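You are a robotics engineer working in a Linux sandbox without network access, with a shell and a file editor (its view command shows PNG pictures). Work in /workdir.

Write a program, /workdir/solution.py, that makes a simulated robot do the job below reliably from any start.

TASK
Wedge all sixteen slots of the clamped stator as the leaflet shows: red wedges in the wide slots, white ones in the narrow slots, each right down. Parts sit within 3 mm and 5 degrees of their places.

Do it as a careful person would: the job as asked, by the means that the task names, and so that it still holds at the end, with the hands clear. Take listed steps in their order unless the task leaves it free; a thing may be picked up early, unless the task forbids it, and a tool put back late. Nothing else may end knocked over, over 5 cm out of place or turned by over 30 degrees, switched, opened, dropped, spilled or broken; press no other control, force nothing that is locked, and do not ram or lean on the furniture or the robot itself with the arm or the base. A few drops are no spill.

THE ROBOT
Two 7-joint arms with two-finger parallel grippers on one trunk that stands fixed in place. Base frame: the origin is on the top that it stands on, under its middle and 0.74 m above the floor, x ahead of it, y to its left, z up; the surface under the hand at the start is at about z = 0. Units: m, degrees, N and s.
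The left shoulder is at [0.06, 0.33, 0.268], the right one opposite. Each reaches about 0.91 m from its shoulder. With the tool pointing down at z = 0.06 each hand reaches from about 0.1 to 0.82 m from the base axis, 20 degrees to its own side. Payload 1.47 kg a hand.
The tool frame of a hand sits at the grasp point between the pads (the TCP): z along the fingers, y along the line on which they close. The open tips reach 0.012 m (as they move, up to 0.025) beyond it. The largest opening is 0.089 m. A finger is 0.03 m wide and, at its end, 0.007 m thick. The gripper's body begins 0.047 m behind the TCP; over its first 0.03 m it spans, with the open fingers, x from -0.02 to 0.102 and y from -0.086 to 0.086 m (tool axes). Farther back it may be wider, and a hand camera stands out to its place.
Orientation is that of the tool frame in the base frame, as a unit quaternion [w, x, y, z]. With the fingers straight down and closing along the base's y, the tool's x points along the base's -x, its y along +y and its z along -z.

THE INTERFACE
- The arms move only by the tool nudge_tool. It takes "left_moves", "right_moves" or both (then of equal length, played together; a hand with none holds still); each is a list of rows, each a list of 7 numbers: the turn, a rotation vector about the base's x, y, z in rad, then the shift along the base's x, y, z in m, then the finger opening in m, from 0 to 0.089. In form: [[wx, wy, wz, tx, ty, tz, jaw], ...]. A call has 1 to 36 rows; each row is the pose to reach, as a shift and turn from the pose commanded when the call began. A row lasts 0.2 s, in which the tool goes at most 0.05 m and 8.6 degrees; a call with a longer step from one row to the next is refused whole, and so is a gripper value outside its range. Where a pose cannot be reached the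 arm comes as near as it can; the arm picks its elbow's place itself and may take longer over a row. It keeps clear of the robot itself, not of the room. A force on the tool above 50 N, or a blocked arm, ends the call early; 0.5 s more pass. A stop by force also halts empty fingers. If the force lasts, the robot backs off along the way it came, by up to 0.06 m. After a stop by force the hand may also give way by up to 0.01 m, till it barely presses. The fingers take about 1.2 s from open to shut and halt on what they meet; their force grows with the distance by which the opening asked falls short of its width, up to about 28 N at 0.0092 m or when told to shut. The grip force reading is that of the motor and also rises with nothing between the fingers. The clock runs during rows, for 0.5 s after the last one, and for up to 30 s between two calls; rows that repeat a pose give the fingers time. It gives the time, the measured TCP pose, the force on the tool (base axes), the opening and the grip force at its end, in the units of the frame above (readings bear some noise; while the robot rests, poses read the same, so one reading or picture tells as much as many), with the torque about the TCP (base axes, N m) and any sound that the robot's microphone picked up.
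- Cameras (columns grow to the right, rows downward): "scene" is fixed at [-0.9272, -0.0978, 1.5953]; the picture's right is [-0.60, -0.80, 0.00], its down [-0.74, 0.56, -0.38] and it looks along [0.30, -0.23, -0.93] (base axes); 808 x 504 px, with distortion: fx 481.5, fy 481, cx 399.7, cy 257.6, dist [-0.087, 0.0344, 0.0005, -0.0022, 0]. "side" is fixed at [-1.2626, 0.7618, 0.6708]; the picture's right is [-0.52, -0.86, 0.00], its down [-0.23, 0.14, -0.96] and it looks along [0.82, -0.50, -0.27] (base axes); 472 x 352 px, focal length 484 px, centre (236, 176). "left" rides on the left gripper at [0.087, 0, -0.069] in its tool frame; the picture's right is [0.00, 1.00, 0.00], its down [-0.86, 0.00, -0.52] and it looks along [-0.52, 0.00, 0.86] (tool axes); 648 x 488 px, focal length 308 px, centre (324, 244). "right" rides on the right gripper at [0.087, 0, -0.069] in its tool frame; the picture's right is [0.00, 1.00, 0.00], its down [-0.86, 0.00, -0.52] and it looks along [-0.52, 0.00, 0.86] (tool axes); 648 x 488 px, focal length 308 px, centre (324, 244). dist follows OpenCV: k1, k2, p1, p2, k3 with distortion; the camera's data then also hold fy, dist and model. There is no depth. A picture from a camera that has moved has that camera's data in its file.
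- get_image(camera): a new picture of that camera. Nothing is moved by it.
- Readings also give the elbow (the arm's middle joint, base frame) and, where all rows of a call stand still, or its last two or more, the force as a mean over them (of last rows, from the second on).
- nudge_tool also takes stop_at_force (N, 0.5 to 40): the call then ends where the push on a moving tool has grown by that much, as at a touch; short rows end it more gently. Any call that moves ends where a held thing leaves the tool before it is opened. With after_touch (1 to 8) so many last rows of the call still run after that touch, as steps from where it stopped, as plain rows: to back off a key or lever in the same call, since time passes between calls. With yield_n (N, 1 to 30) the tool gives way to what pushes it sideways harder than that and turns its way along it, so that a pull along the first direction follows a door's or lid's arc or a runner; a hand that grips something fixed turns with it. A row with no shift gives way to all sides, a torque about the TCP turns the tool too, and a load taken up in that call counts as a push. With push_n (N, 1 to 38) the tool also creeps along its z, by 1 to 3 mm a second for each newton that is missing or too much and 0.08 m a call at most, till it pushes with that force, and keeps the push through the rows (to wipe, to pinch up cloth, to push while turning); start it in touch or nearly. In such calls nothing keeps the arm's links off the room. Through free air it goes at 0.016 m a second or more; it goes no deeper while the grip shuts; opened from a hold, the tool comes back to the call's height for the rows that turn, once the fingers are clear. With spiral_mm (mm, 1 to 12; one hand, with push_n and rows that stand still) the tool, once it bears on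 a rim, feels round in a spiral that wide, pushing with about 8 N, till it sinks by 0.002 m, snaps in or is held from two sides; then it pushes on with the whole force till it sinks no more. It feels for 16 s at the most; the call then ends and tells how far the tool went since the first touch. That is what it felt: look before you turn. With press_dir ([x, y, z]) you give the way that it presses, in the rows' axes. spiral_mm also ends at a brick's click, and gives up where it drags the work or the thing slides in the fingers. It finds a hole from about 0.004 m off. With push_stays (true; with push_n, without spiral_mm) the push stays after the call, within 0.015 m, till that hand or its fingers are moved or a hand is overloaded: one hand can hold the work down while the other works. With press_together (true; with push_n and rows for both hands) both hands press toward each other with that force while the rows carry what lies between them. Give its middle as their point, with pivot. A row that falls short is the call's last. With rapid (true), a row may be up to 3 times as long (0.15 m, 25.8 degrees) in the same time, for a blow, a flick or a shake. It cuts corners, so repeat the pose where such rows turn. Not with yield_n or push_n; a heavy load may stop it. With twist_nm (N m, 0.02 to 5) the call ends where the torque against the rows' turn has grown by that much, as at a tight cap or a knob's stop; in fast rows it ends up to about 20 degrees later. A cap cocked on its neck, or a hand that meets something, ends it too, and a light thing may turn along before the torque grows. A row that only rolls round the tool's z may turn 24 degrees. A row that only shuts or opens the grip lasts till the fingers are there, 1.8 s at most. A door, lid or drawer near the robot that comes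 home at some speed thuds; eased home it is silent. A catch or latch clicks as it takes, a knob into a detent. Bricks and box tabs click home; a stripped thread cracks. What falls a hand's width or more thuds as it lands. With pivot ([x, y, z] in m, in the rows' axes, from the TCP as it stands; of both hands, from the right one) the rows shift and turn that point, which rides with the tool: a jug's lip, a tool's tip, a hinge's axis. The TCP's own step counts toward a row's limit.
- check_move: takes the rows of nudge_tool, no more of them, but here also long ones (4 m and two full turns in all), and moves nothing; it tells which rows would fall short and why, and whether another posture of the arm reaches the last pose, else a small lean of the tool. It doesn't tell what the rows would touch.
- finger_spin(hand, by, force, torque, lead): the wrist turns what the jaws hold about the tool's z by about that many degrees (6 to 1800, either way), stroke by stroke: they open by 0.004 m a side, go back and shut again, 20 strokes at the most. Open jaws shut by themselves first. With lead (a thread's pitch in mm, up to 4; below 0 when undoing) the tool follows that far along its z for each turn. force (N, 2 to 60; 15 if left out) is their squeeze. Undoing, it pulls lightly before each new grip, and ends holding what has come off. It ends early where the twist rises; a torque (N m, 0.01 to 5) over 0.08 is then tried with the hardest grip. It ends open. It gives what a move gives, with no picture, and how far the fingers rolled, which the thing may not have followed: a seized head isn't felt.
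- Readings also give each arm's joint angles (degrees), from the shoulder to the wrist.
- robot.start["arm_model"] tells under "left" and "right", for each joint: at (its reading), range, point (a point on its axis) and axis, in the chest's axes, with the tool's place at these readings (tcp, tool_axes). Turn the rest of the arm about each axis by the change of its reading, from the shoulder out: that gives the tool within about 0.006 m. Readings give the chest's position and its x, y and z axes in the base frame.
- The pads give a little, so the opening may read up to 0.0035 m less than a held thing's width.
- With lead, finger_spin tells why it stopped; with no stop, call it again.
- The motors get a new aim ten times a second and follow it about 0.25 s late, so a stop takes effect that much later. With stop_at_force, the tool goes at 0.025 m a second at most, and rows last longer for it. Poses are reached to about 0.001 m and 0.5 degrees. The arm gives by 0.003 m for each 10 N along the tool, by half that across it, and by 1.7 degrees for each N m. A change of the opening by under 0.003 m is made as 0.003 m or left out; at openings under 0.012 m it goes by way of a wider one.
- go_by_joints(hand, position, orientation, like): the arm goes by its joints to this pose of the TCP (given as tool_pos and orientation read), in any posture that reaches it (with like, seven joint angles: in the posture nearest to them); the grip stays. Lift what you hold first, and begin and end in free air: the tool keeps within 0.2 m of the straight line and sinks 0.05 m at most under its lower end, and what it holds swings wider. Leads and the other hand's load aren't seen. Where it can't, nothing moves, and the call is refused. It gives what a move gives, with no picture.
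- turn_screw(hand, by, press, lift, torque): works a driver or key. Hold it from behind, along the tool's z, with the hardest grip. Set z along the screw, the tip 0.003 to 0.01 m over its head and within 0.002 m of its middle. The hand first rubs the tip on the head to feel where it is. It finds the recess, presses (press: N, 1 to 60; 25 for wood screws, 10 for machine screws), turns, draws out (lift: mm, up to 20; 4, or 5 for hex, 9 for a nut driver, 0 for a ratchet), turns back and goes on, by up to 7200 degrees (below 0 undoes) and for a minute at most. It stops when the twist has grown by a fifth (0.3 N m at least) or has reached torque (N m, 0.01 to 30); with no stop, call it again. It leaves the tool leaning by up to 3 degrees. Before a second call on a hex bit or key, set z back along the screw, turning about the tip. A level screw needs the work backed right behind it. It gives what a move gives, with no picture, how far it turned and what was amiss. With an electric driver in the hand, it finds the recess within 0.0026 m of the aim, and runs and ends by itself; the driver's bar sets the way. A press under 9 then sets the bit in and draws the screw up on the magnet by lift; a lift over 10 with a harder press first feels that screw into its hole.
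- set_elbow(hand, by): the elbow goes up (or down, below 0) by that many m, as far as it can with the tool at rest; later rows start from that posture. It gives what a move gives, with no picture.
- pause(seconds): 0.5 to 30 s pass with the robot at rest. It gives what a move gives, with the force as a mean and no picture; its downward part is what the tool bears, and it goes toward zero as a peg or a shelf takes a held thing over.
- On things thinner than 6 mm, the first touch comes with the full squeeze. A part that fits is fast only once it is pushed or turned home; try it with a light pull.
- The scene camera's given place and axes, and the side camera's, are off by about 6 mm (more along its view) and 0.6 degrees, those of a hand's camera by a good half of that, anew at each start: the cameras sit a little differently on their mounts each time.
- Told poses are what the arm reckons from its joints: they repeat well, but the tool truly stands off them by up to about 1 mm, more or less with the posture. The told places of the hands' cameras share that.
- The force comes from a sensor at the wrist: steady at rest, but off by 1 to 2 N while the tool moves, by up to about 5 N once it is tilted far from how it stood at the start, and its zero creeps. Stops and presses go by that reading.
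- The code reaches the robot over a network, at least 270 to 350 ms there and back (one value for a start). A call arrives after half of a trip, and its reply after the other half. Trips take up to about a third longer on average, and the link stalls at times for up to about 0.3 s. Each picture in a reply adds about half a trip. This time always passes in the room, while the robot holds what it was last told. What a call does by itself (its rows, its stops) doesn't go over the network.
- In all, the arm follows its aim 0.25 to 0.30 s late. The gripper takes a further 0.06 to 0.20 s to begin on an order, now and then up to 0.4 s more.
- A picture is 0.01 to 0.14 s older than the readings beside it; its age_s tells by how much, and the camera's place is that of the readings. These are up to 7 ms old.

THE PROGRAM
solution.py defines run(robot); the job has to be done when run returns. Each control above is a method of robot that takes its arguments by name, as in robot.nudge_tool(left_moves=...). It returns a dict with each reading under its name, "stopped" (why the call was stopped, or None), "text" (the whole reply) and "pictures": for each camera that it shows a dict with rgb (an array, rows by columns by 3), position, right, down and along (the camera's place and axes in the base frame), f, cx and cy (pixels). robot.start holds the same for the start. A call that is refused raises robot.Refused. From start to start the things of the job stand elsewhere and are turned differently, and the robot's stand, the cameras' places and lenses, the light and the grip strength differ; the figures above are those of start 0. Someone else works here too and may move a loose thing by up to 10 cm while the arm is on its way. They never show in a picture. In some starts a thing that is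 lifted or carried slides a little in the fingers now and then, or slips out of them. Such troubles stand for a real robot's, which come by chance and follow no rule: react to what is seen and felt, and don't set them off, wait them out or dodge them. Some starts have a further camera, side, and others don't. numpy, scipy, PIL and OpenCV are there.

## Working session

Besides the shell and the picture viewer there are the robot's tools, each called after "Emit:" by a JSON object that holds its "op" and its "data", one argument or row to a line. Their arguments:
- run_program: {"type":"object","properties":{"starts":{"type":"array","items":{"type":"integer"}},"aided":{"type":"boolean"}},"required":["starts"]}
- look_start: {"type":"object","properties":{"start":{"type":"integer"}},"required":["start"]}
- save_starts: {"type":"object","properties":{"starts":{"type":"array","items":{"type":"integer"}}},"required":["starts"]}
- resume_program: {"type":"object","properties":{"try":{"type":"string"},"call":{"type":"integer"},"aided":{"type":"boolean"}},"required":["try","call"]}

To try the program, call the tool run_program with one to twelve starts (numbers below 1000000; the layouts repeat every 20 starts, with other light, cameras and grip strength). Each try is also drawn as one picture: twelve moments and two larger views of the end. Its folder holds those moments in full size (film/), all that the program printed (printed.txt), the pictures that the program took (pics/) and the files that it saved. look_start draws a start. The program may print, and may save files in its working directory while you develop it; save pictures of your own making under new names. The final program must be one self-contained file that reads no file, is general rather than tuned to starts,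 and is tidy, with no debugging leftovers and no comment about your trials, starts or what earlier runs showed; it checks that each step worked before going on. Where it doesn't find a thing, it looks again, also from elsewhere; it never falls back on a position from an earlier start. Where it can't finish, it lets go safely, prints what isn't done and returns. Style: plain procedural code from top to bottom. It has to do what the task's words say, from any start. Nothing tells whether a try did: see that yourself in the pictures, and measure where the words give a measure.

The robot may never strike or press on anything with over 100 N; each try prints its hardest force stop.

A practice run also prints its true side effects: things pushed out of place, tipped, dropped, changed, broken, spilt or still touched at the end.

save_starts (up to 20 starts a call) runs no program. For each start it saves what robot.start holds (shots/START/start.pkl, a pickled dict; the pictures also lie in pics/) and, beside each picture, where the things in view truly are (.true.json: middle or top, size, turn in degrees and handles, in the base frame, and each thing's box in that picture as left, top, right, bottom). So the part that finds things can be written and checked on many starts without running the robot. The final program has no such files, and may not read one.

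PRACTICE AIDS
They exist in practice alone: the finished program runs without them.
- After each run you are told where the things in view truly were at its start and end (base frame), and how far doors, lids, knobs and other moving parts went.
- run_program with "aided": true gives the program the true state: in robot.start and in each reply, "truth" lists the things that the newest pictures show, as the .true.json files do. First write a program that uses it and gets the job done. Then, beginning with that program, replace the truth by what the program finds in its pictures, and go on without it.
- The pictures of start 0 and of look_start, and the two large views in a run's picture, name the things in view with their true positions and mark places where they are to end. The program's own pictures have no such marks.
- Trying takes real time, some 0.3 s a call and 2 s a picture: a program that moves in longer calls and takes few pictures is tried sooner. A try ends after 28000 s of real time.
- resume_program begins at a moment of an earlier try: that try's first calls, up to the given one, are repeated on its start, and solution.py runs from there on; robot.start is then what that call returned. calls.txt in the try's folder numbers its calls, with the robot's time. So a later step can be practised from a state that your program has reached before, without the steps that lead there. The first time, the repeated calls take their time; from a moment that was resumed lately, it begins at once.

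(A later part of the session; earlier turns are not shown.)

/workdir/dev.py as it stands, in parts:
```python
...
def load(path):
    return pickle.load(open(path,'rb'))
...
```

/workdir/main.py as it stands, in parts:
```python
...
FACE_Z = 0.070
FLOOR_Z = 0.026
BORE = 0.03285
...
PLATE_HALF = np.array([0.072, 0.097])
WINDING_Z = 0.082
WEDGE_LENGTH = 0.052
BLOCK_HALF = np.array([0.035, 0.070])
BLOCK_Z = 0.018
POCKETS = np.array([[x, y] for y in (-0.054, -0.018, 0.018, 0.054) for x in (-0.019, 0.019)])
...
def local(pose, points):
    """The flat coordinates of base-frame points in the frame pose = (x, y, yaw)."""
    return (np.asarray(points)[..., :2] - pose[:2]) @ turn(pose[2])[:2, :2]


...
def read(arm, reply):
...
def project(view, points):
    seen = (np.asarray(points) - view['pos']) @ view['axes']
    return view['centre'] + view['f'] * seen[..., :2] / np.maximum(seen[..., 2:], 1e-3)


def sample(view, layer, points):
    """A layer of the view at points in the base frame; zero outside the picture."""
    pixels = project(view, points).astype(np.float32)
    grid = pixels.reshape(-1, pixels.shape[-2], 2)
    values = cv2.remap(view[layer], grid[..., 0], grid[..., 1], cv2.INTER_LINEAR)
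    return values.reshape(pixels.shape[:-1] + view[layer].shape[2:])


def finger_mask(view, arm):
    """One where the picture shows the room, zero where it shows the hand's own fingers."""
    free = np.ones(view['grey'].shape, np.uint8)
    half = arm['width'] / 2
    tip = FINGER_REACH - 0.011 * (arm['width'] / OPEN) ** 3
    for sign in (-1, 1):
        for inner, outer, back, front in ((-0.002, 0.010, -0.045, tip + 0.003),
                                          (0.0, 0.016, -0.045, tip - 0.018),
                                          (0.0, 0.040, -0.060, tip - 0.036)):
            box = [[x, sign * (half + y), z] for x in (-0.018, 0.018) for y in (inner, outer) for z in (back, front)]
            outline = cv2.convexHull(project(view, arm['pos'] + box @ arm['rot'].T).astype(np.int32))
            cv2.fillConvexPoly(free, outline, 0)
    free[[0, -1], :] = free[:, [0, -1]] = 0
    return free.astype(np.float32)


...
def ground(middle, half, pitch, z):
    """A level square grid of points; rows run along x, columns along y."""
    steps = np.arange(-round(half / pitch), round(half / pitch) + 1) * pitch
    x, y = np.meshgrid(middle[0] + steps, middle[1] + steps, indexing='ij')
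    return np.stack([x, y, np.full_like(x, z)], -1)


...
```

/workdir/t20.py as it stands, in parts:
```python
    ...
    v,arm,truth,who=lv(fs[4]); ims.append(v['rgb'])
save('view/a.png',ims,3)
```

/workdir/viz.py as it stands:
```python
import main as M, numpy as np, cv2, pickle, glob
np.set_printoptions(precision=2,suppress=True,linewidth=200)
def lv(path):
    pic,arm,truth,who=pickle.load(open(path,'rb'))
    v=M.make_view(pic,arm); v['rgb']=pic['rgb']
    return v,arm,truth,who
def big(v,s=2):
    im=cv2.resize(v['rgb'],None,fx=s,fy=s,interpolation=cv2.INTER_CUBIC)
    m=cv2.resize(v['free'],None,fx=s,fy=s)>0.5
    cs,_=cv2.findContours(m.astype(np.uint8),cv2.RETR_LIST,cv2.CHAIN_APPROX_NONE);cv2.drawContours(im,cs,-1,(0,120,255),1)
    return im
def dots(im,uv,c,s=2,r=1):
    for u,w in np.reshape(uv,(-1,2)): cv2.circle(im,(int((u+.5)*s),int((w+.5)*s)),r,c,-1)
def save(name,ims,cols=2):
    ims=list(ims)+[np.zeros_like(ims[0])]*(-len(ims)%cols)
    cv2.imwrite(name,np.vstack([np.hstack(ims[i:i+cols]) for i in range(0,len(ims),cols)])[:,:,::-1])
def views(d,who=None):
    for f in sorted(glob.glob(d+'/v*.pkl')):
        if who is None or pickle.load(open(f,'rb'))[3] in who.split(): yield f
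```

```bash
cd /workdir && grep -E "PROBE|PROFILE|50 N|above" runs/018_start8/log.txt | cut -c1-220; cat > t21.py <<'E'
from viz import *
ims=[]
for f in sorted(glob.glob('runs/018_start8/r*.pk')):
    r=pickle.load(open(f,'rb')); v,arm,truth,who=lv(f.replace('/r0','/v0').replace('.pk','.pkl'))
    im=big(v,2)
    g=np.array([[0,y,z] for y in np.arange(-.08,.081,.01) for z in np.arange(.0245,-.14,-.01)]) if len(ims)<3 else np.array([[x,0,z] for x in np.arange(-.05,.111,.01) for z in np.arange(.0245,-.14,-.01)])
    dots(im,M.project(v,r['pos']+g@r['rot'].T),(0,255,0),2,1)
    ims.append(im[100:900,250:1150])
save('view/a.png',ims,2)
E
python3 t21.py
```

```text
PROFILE 0.0 [ 0.3598 -0.1003  0.2797] 0.0
PROFILE 0.014 [ 0.3598 -0.1003  0.2797] 0.0141
PROFILE 0.062 [ 0.3598 -0.1003  0.2797] 0.0616
PROBE bore (0, 0) 0 0.0 tip z 0.0258 [-0.3 -0.5  0.9]
PROBE bore (0, 0) 0 0.012 tip z 0.0265 [-0.5 -0.8  1. ]
PROBE bore (0, 0) 0 0.016 tip z 0.0266 [-0.3 -0.1 -0.3]
PROBE bore (0, 0) 0 0.02 tip z 0.0266 [-0.2 -0.8  0.7]
PROBE bore (0, 0) 0 0.026 tip z 0.0265 [-0.5 -0.6  0.7]
PROBE bore (0, 0) 0 0.034 tip z 0.0298 [-0.4 -0.9  0.4]
PROBE bore (0, 0.003) 0 0.0 tip z 0.0257 [-0.6 -0.4  1. ]
PROBE bore (0, 0.006) 0 0.0 tip z 0.0258 [-0.8 -0.7  0.4]
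PROBE bore (0, 0.009) 0 0.0 tip z 0.0257 [-0.5 -0.4  0.5]
PROBE bore (0, 0.012) 0 0.0 tip z 0.0256 [-0.2 -0.4  0.1]
PROBE bore (0.004, 0) 0 0.0 tip z 0.0257 [-0.5 -0.6  0.5]
PROBE bore (0.008, 0) 0 0.0 tip z 0.0256 [-0.3 -0.2  0.2]
PROBE bore (0.012, 0) 0 0.0 tip z 0.0258 [-0.2 -0.4  0. ]
PROBE bore (0, 0.003) 0 0.013 tip z 0.0265 [-1.1 -0.3  0.5]
PROBE bore (0, 0.006) 0 0.013 tip z 0.0264 [-0.6 -0.3  0.3]
PROBE bore (0, 0.009) 0 0.013 tip z 0.0292 [-1.3 -0.9  2.9]
PROBE bore (0, 0.012) 0 0.013 tip z 0.052 [-0.3 -0.5  0. ]
PROBE bore (0.004, 0) 0 0.013 tip z 0.0265 [-0.5 -0.5  1.4]
PROBE bore (0.008, 0) 0 0.013 tip z 0.0264 [-0.8 -0.2  0.4]
PROBE bore (0.012, 0) 0 0.013 tip z 0.0292 [-0.7 -1.1  1.4]
PROBE radial (-0.085, 0) -90 0.014 tip z 0.033 [-2.8 -0.6  1.5]
PROBE radial (-0.09, 0) -90 0.014 tip z 0.0291 [-2.7 -0.7  1.8]
PROBE radial (-0.1, 0) -90 0.014 tip z 0.0251 [-1.1 -0.7  0.2]
87 242.4 nudge r probe<_TEST [0.2132, 0.0094, 0.0441] F [-0.6, 0.1, -0.3] w 0.0141 [3, 6, 60, 149, -12, 28, -15] stopped in row 18 (right hand): the force on the tool passed its limit at 50 N (the readings are from after
PROBE radial (-0.11, 0) -90 0.014 tip z 0.0196 [-0.6  0.1 -0.3]
88 244.7 nudge r travel<probe<_TEST [0.2053, 0.0097, 0.1254] F [-0.3, -0.5, 0.0] w 0.0141 [9, -18, 57, 145, 21, 46, -40]  stops so far: 1, the hardest at 50 N
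89 249.7 nudge r probe<_TEST [0.2043, 0.0109, 0.0275] F [-1.9, -0.9, 0.5] w 0.0141 [6, 11, 56, 149, -22, 26, -6] stopped in row 22 (right hand): the force on the tool passed its limit at 50 N (the readings are from after
PROBE radial (-0.12, 0) -90 0.014 tip z 0.003 [-1.9 -0.9  0.5]
90 255.2 nudge r travel<probe<_TEST [0.2468, 0.0102, 0.1248] F [-0.5, -0.1, -0.3] w 0.0621 [19, -8, 41, 142, 8, 44, -125]  stops so far: 2, the hardest at 50 N
PROBE tangent (-0.078, 0) 0 0.062 tip z 0.014 [-1.  -0.7  1.1]
92 263.8 nudge r travel<probe<_TEST [0.2466, 0.0088, 0.125] F [-0.2, -0.1, -0.3] w 0.0136 [19, -9, 42, 142, 8, 44, -125]  stops so far: 2, the hardest at 50 N
PROBE tangent (-0.078, 0) 0 0.014 tip z 0.0186 [-0.9 -0.5  1.5]
94 271.8 nudge r travel<probe<_TEST [0.2414, 0.0089, 0.1248] F [-0.5, -0.3, 0.0] w 0.0624 [19, -9, 42, 143, 9, 44, -125]  stops so far: 2, the hardest at 50 N
PROBE tangent (-0.083, 0) 0 0.062 tip z 0.015 [-1.8 -0.1  4.8]
96 280.5 nudge r travel<probe<_TEST [0.2407, 0.0092, 0.1238] F [-0.2, -0.4, -0.1] w 0.0136 [18, -9, 43, 143, 9, 44, -125]  stops so far: 2, the hardest at 50 N
PROBE tangent (-0.083, 0) 0 0.014 tip z 0.0186 [-0.4 -0.1  0.7]
98 288.3 nudge r travel<probe<_TEST [0.2357, 0.0095, 0.1249] F [-0.5, 0.0, 0.4] w 0.0624 [17, -10, 44, 143, 11, 44, -126]  stops so far: 2, the hardest at 50 N
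PROBE tangent (-0.089, 0) 0 0.062 tip z -0.0037 [-0.6  0.2  0.9]
100 297.6 nudge r travel<probe<_TEST [0.2359, 0.0098, 0.1248] F [-0.3, 0.1, -0.4] w 0.0136 [16, -11, 46, 143, 11, 44, -126]  stops so far: 2, the hardest at 50 N
PROBE tangent (-0.089, 0) 0 0.014 tip z 0.0008 [-0.5 -0.3  0.6]
102 306.4 nudge r travel<probe<_TEST [0.2297, 0.0095, 0.1248] F [-0.3, -0.3, -0.3] w 0.0616 [15, -12, 48, 144, 13, 44, -126]  stops so far: 2, the hardest at 50 N
PROBE tangent (-0.095, 0) 0 0.062 tip z -0.0039 [-0.8 -0.6  0.6]
104 315.6 nudge r travel<probe<_TEST [0.2302, 0.0099, 0.1245] F [-0.5, -0.6, -0.6] w 0.0144 [13, -12, 50, 144, 13, 44, -127]  stops so far: 2, the hardest at 50 N
PROBE tangent (-0.095, 0) 0 0.014 tip z 0.0005 [-0.8 -0.4  0.3]
106 323.7 nudge r travel<probe<_TEST [0.325, -0.0976, 0.1249] F [-0.5, -0.2, -0.1] w 0.0144 [5, -16, 35, 149, 13, 44, -149]  stops so far: 2, the hardest at 50 N
PROBE clamp radial (0, -0.107) 0 0.014 tip z 0.0342 [-0.6 -1.2  1.2]
108 329.7 nudge r travel<probe<_TEST [0.3245, -0.1053, 0.1249] F [-0.3, -0.3, 0.0] w 0.0144 [6, -17, 33, 150, 13, 45, -150]  stops so far: 2, the hardest at 50 N
PROBE clamp radial (0, -0.115) 0 0.014 tip z 0.026 [-1.6 -2.   0.9]
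110 336.0 nudge r travel<probe<_TEST [0.3246, -0.115, 0.1254] F [-0.5, -0.2, -0.2] w 0.0144 [7, -18, 32, 151, 13, 45, -151]  stops so far: 2, the hardest at 50 N
PROBE clamp radial (0, -0.125) 0 0.014 tip z 0.0214 [-0.6 -0.5  0.9]
112 342.4 nudge r travel<probe<_TEST [0.3241, -0.1305, 0.1249] F [-0.8, -0.1, -0.1] w 0.0144 [8, -20, 29, 153, 13, 45, -153]  stops so far: 2, the hardest at 50 N
PROBE clamp radial (0, -0.14) 0 0.014 tip z 0.0521 [-0.3  0.2  1.4]
114 351.1 nudge r travel<probe<_TEST [0.3238, 0.1241, 0.1243] F [-0.5, -0.4, 0.1] w 0.0621 [22, 22, 41, 112, -18, 51, -17]  stops so far: 2, the hardest at 50 N
115 356.3 nudge r probe<_TEST [0.3239, 0.1242, 0.0206] F [-0.7, 0.2, 0.2] w 0.0621 [28, 33, 33, 114, -28, 39, -10]  stops so far: 2, the hardest at 50 N
PROBE clamp tangent (0, 0.114) -90 0.062 tip z -0.0039 [-0.7  0.2  0.2]
116 358.6 nudge r travel<probe<_TEST [0.3238, 0.13, 0.1251] F [-0.4, -0.5, -0.2] w 0.0621 [23, 22, 40, 111, -18, 52, -16]  stops so far: 2, the hardest at 50 N
117 363.8 nudge r probe<_TEST [0.3244, 0.1301, 0.0206] F [-0.7, 0.4, 0.2] w 0.0621 [29, 34, 32, 113, -28, 40, -10]  stops so far: 2, the hardest at 50 N
PROBE clamp tangent (0, 0.12) -90 0.062 tip z -0.0039 [-0.7  0.4  0.2]
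118 369.2 nudge r travel<_TEST [0.3236, 0.01, 0.2995] F [-0.6, 0.0, 0.1] w 0.0621 [7, 8, 37, 97, 14, 96, -135]  stops so far: 2, the hardest at 50 N
```

View /workdir/view/a.png

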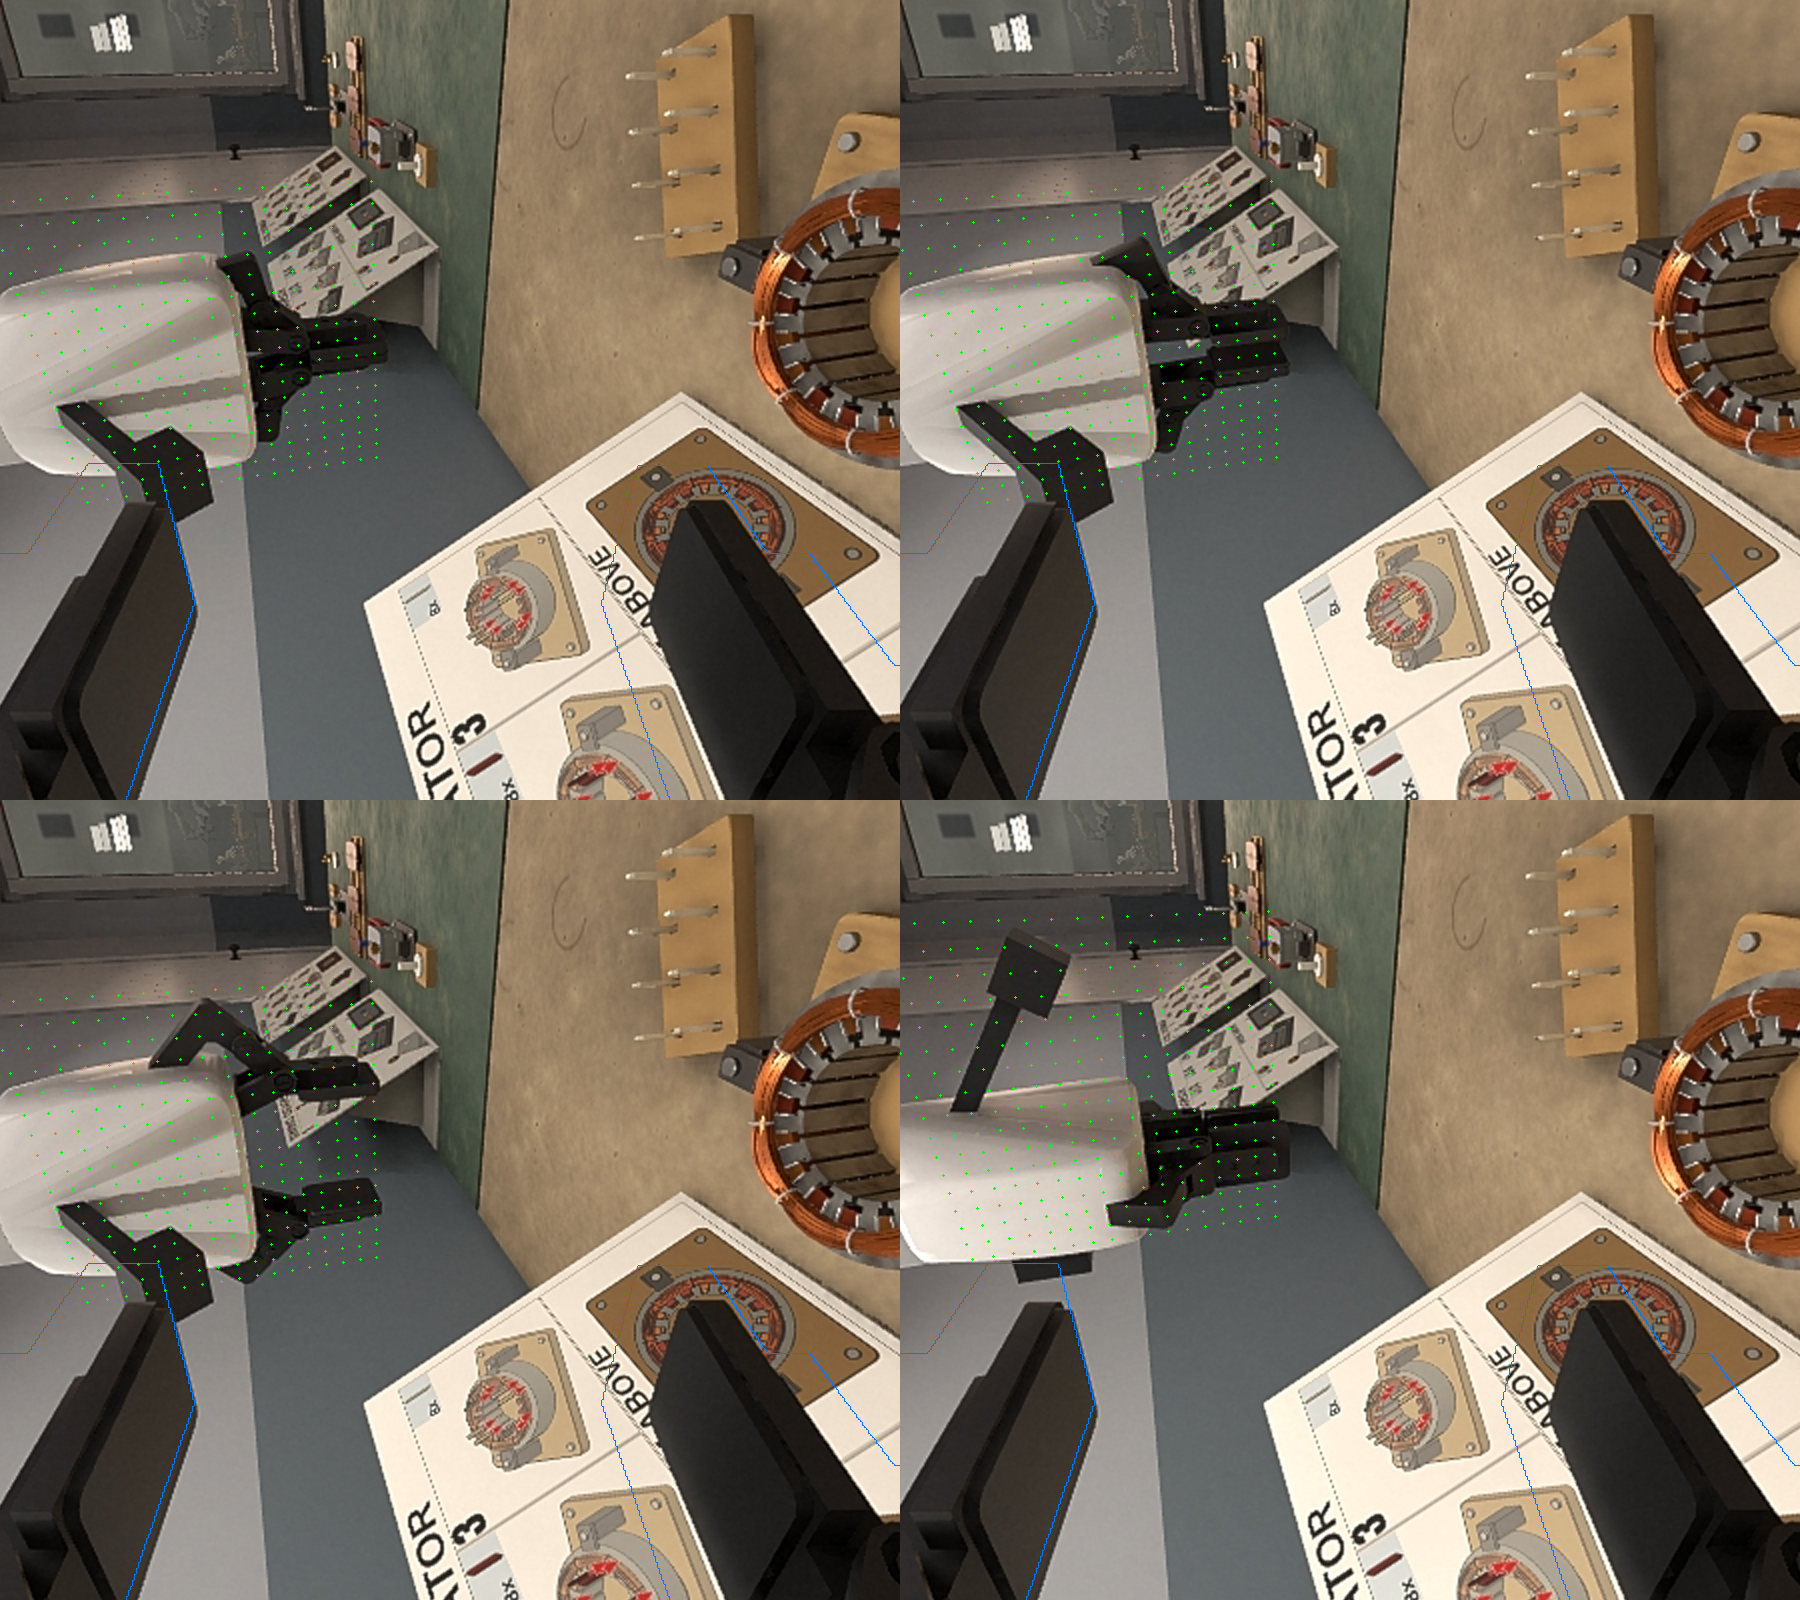

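```bash
cd /workdir && cat > t22.py <<'E'
from viz import *
ims=[]
for d,n,k in (('17',242,4),('19',233,1),('21',241,2),('18',119,4)):
    fs=[f for f in views('runs/015_start'+d,'circle') if int(f[-8:-4])>=n][:5]
    v,arm,truth,who=lv(fs[k]); ims.append(v['rgb'])
    disc=cv2.getStructuringElement(cv2.MORPH_ELLIPSE,(31,31))
    r=cv2.morphologyEx(v['ruby'],cv2.MORPH_TOPHAT,disc); b=cv2.morphologyEx(v['blue'],cv2.MORPH_TOPHAT,disc)
    for x,s in ((r,1.0),(b,1.0)):
        ims.append(cv2.applyColorMap((np.clip(x/s,0,1)*255).astype(np.uint8),cv2.COLORMAP_JET)[:,:,::-1])
save('view/a.png',ims,3)
E
python3 t22.py
```

```text
(no output)
```

View /workdir/view/a.png

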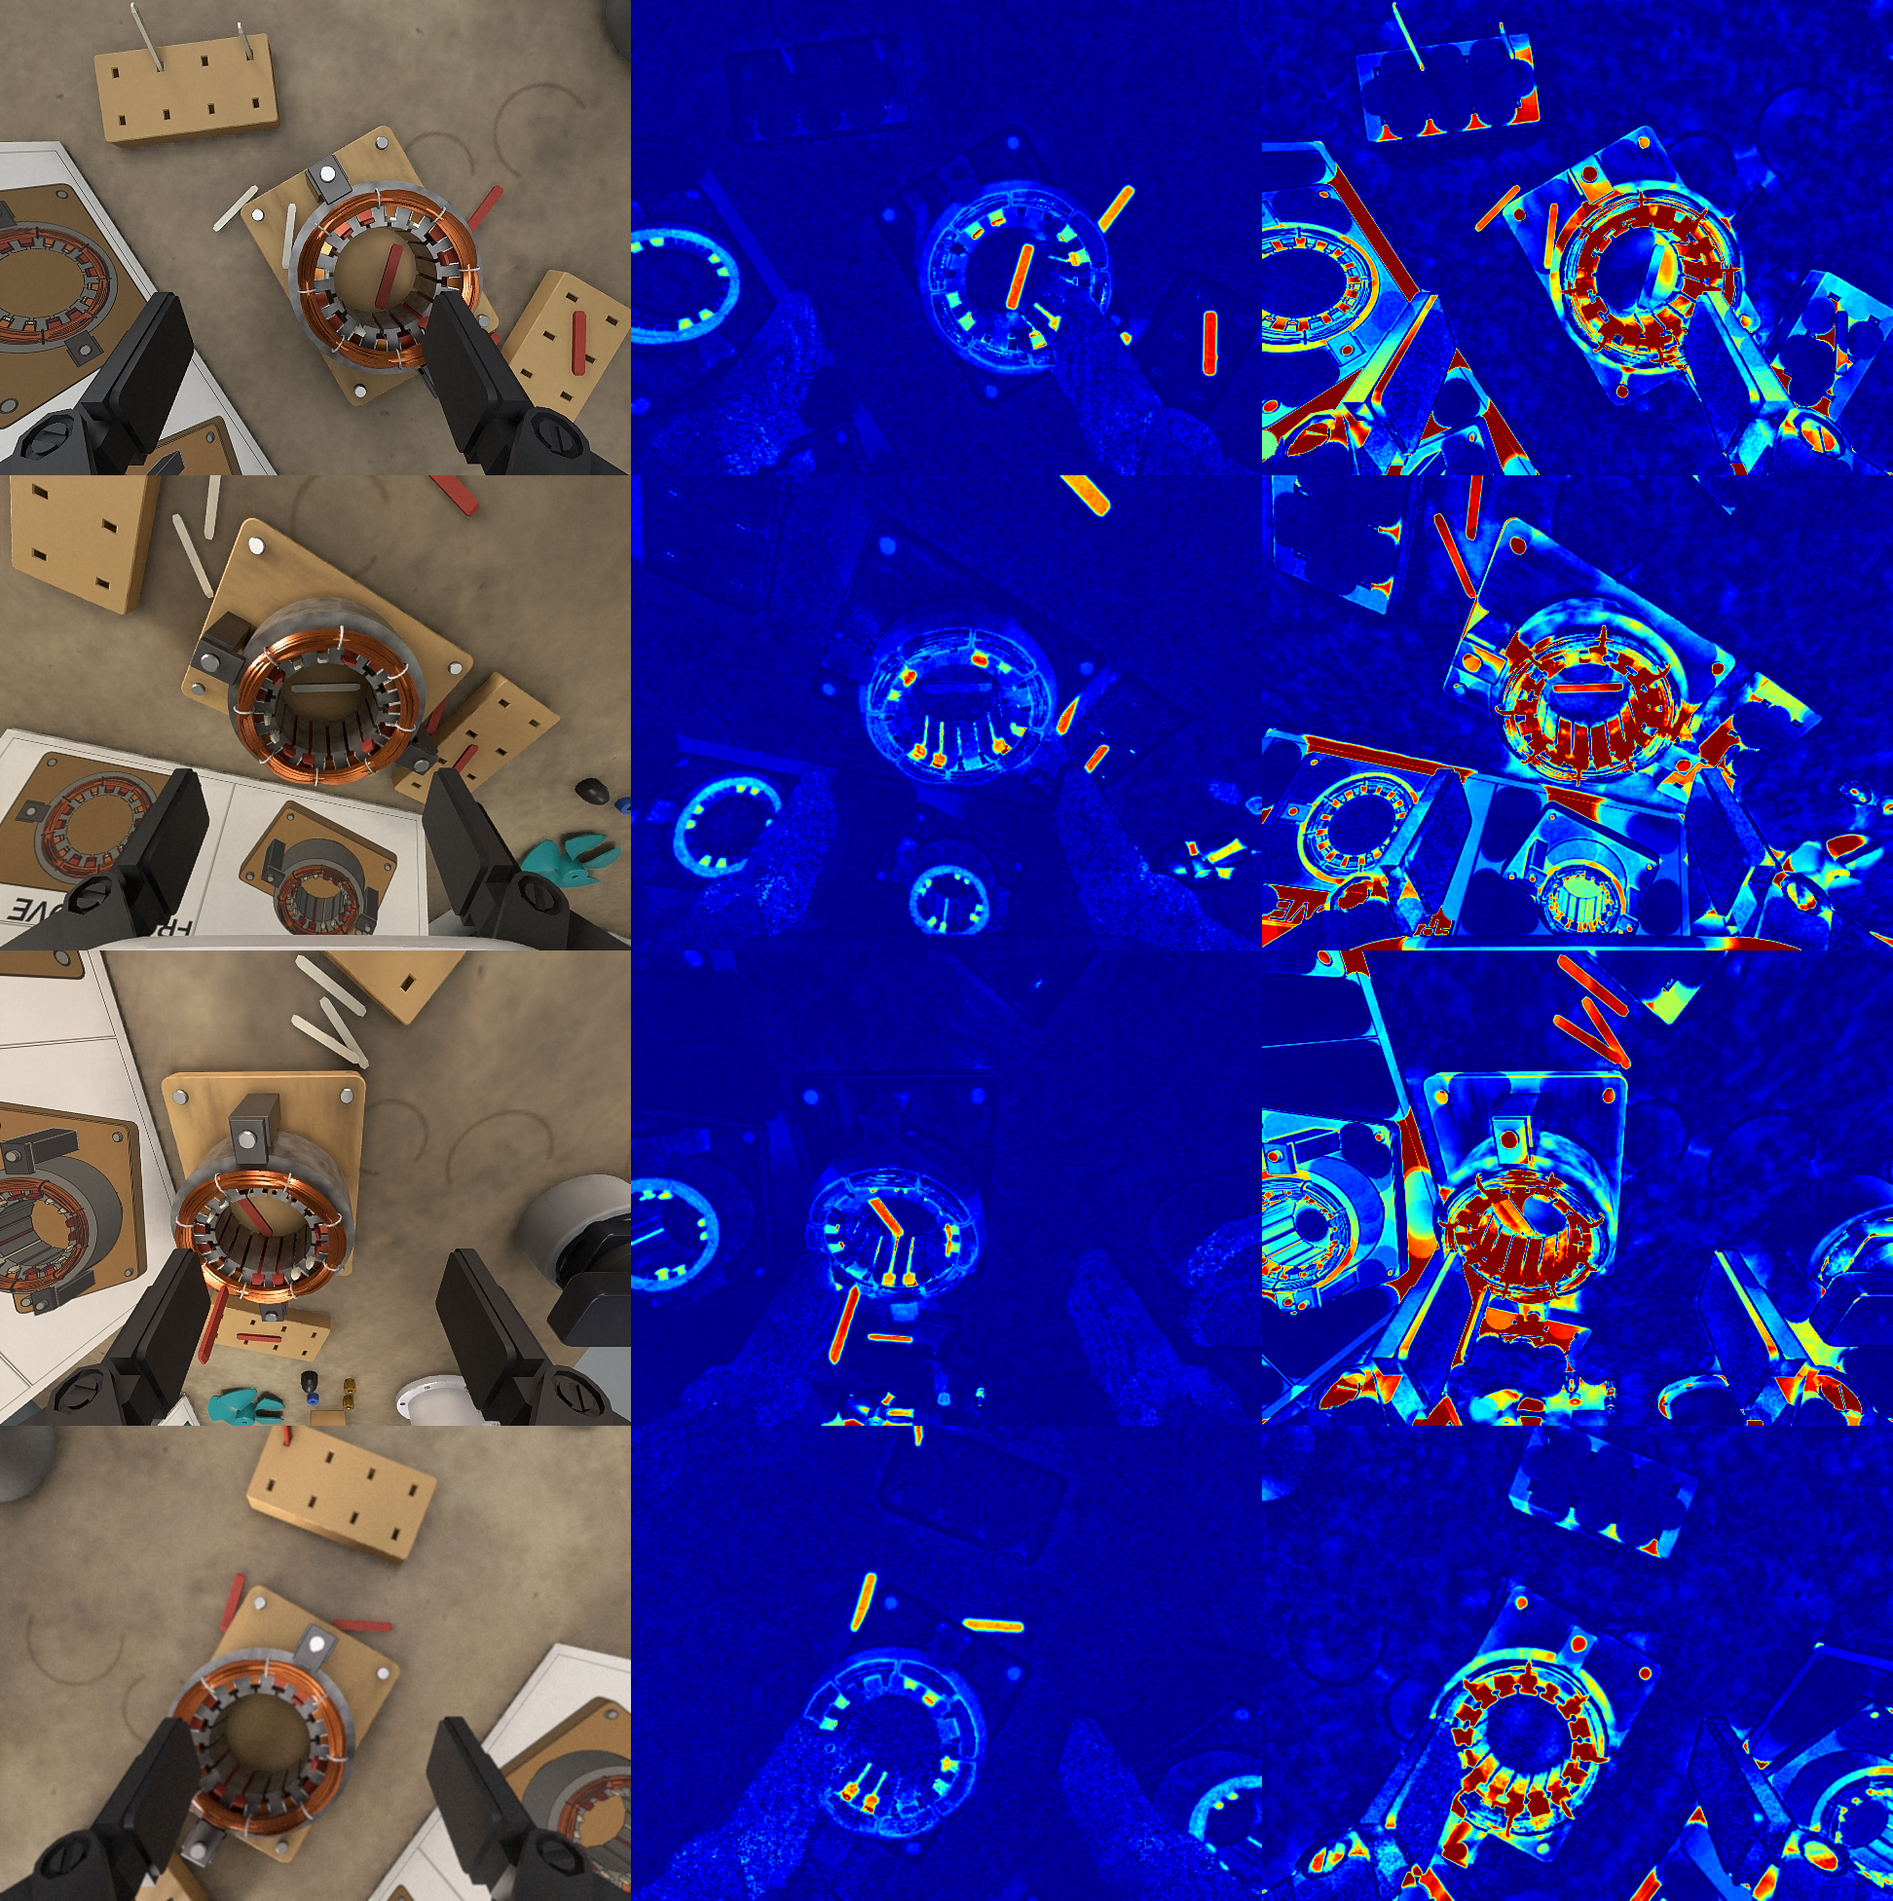

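```bash
cd /workdir && cat > s1.py <<'E'
from main import *
from scipy.ndimage import median_filter
STATOR_RADIUS = 0.066
PLATE_Z = 0.018
WEDGE_WIDTH = {'red': 0.008, 'white': 0.006}
WEDGE_LAYER = {'red': 'ruby', 'white': 'blue'}

def relief(stator, arms, points):
    """The height of the work under each point."""
    x, y = np.moveaxis(np.abs(local(stator, points)), -1, 0)
    radius = np.hypot(x, y)
    height = np.select([radius < BORE, radius < 0.043, radius < 0.062, radius < STATOR_RADIUS, (x < 0.011) & (y < 0.087),
                        (x < PLATE_HALF[0]) & (y < PLATE_HALF[1])],
                       [FLOOR_Z, FLOOR_Z + WEDGE_LENGTH, WINDING_Z, FACE_Z, WINDING_Z, PLATE_Z], 0.0)
    for arm in arms:
        if arm.get('block') is not None:
            flat = local(arm['block'], points)
            height[(np.abs(flat) < BLOCK_HALF).all(-1)] = BLOCK_Z
            for pocket in arm['pockets']:
                height[(np.abs(flat - POCKETS[pocket]) < 0.007).all(-1)] = WEDGE_LENGTH
    return height

def in_sight(view, heights, points):
    """Whether each point is hidden neither by the fingers nor by the work."""
    clear = sample(view, 'free', points) > 0.99
    for level in (0.017, 0.035, 0.051, 0.069, 0.080):
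        share = (level - points[..., 2:]) / (view['pos'][2] - points[..., 2:])
        clear &= (share[..., 0] < 0) | (heights(points + share * (view['pos'] - points)) < level)
    return clear

def likeness(views, heights, colour, middles, axes):
    """How well bars with these middles and axes show as a wedge of this colour, up to 1."""
    line = middles[:, None] + np.linspace(-0.025, 0.025, 21)[:, None] * axes[:, None]
    half, total, count = WEDGE_WIDTH[colour] / 2, 0, 0
    for view in views:
        side = np.cross(line - view['pos'], axes[:, None])
        side /= np.linalg.norm(side, axis=-1, keepdims=True)
        level = [sample(view, WEDGE_LAYER[colour], line + offset * side) for offset in (-half - 0.002, -half / 2, 0, half / 2, half + 0.002)]
        ridge = np.tanh((np.mean(level[1:4], axis=0) - np.maximum(level[0], level[4])) / 0.5)
        seen = in_sight(view, heights, line)
        total, count = total + ridge * seen, count + seen
    return (total / np.maximum(count + 0.3, 2.3)).mean(1)

def spot_stray(views, heights, colour, near, half, every=False):
    pitch = 0.0025
    grid = np.stack([ground(near, half, pitch, z) for z in np.arange(0.0015, 0.135, pitch)], 2)
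    free = grid[..., 2] > heights(grid[:, :, :1]) - 0.001
    marks, sights = [], []
    for view in views:
        layer = view[WEDGE_LAYER[colour]]
        view['mark'] = np.clip((layer - cv2.medianBlur(np.uint8(np.clip(128 + 40 * (layer - np.median(layer)), 0, 255)), 41) / 40.0 + 128 / 40 - np.median(layer)) / 0.4, 0, 1).astype(np.float32)
        marks.append(sample(view, 'mark', grid) * sample(view, 'free', grid))
    marks = np.array(marks)
    likely = free & ((marks > 0.5).sum(0) >= 2)
    points = grid[likely]
    seen = np.array([in_sight(view, heights, points[:, None])[:, 0] for view in views])
    volume = np.zeros(free.shape, np.float32)
    volume[likely] = (marks[:, likely] * seen).sum(0) / np.maximum(seen.sum(0) + 0.3, 2.3)
    return grid, volume
E
cat > t23.py <<'E'
from viz import *
import s1, time
ims=[]
for d,n,c in (('17',242,'white'),('19',233,'white'),('21',241,'white'),('18',119,'red'),('21',136,'red'),('17',139,'red')):
    fs=[f for f in views('runs/015_start'+d,'circle') if int(f[-8:-4])>=n][:5]
    V=[lv(f) for f in fs]; arm=V[0][1]
    H=lambda p: s1.relief(arm['stator'],[arm],p)
    t=time.time(); g,vol=s1.spot_stray([v[0] for v in V],H,c,arm['pos'],0.2); print(time.time()-t,(vol>.6).sum(),(vol>.75).sum())
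    ims.append(cv2.resize(cv2.applyColorMap((vol.max(2)[::-1,::-1]*255).astype(np.uint8),cv2.COLORMAP_JET)[:,:,::-1],None,fx=4,fy=4,interpolation=cv2.INTER_NEAREST))
save('view/a.png',ims,3)
E
python3 t23.py
```

```text
Traceback (most recent call last):
  File "/workdir/t23.py", line 8, in <module>
    t=time.time(); g,vol=s1.spot_stray([v[0] for v in V],H,c,arm['pos'],0.2); print(time.time()-t,(vol>.6).sum(),(vol>.75).sum())
                         ~~~~~~~~~~~~~^^^^^^^^^^^^^^^^^^^^^^^^^^^^^^^^^^^^^^
  File "/workdir/s1.py", line 56, in spot_stray
    seen = np.array([in_sight(view, heights, points[:, None])[:, 0] for view in views])
                     ~~~~~~~~^^^^^^^^^^^^^^^^^^^^^^^^^^^^^^^^
  File "/workdir/s1.py", line 25, in in_sight
    clear = sample(view, 'free', points) > 0.99
            ~~~~~~^^^^^^^^^^^^^^^^^^^^^^
  File "/workdir/main.py", line 213, in sample
    values = cv2.remap(view[layer], grid[..., 0], grid[..., 1], cv2.INTER_LINEAR)
cv2.error: OpenCV(4.12.0) /io/opencv/modules/imgproc/src/imgwarp.cpp:1713: error: (-215:Assertion failed) dst.cols < SHRT_MAX && dst.rows < SHRT_MAX && src.cols < SHRT_MAX && src.rows < SHRT_MAX in function 'remap'
```

```bash
cd /workdir && python3 - <<'E'
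s=open('main.py').read()
old=s[s.index("    pixels = project(view, points).astype(np.float32)"):s.index("def finger_mask")]
new='''    pixels = project(view, points).astype(np.float32)
    count = pixels.size // 2
    grid = np.resize(pixels, (count // 1024 + 1, 1024, 2))
    depth = view[layer].shape[2:]
    values = cv2.remap(view[layer], grid, None, cv2.INTER_LINEAR)
    return values.reshape(-1, *depth)[:count].reshape(pixels.shape[:-1] + depth)


'''
open('main.py','w').write(s.replace(old,new))
E
python3 t23.py
```

```text
0.6916294097900391 10403 5175
0.6470444202423096 11448 5541
0.6415138244628906 10860 4625
0.48502683639526367 1343 772
0.5255353450775146 2375 1336
0.4594094753265381 3203 1804
```

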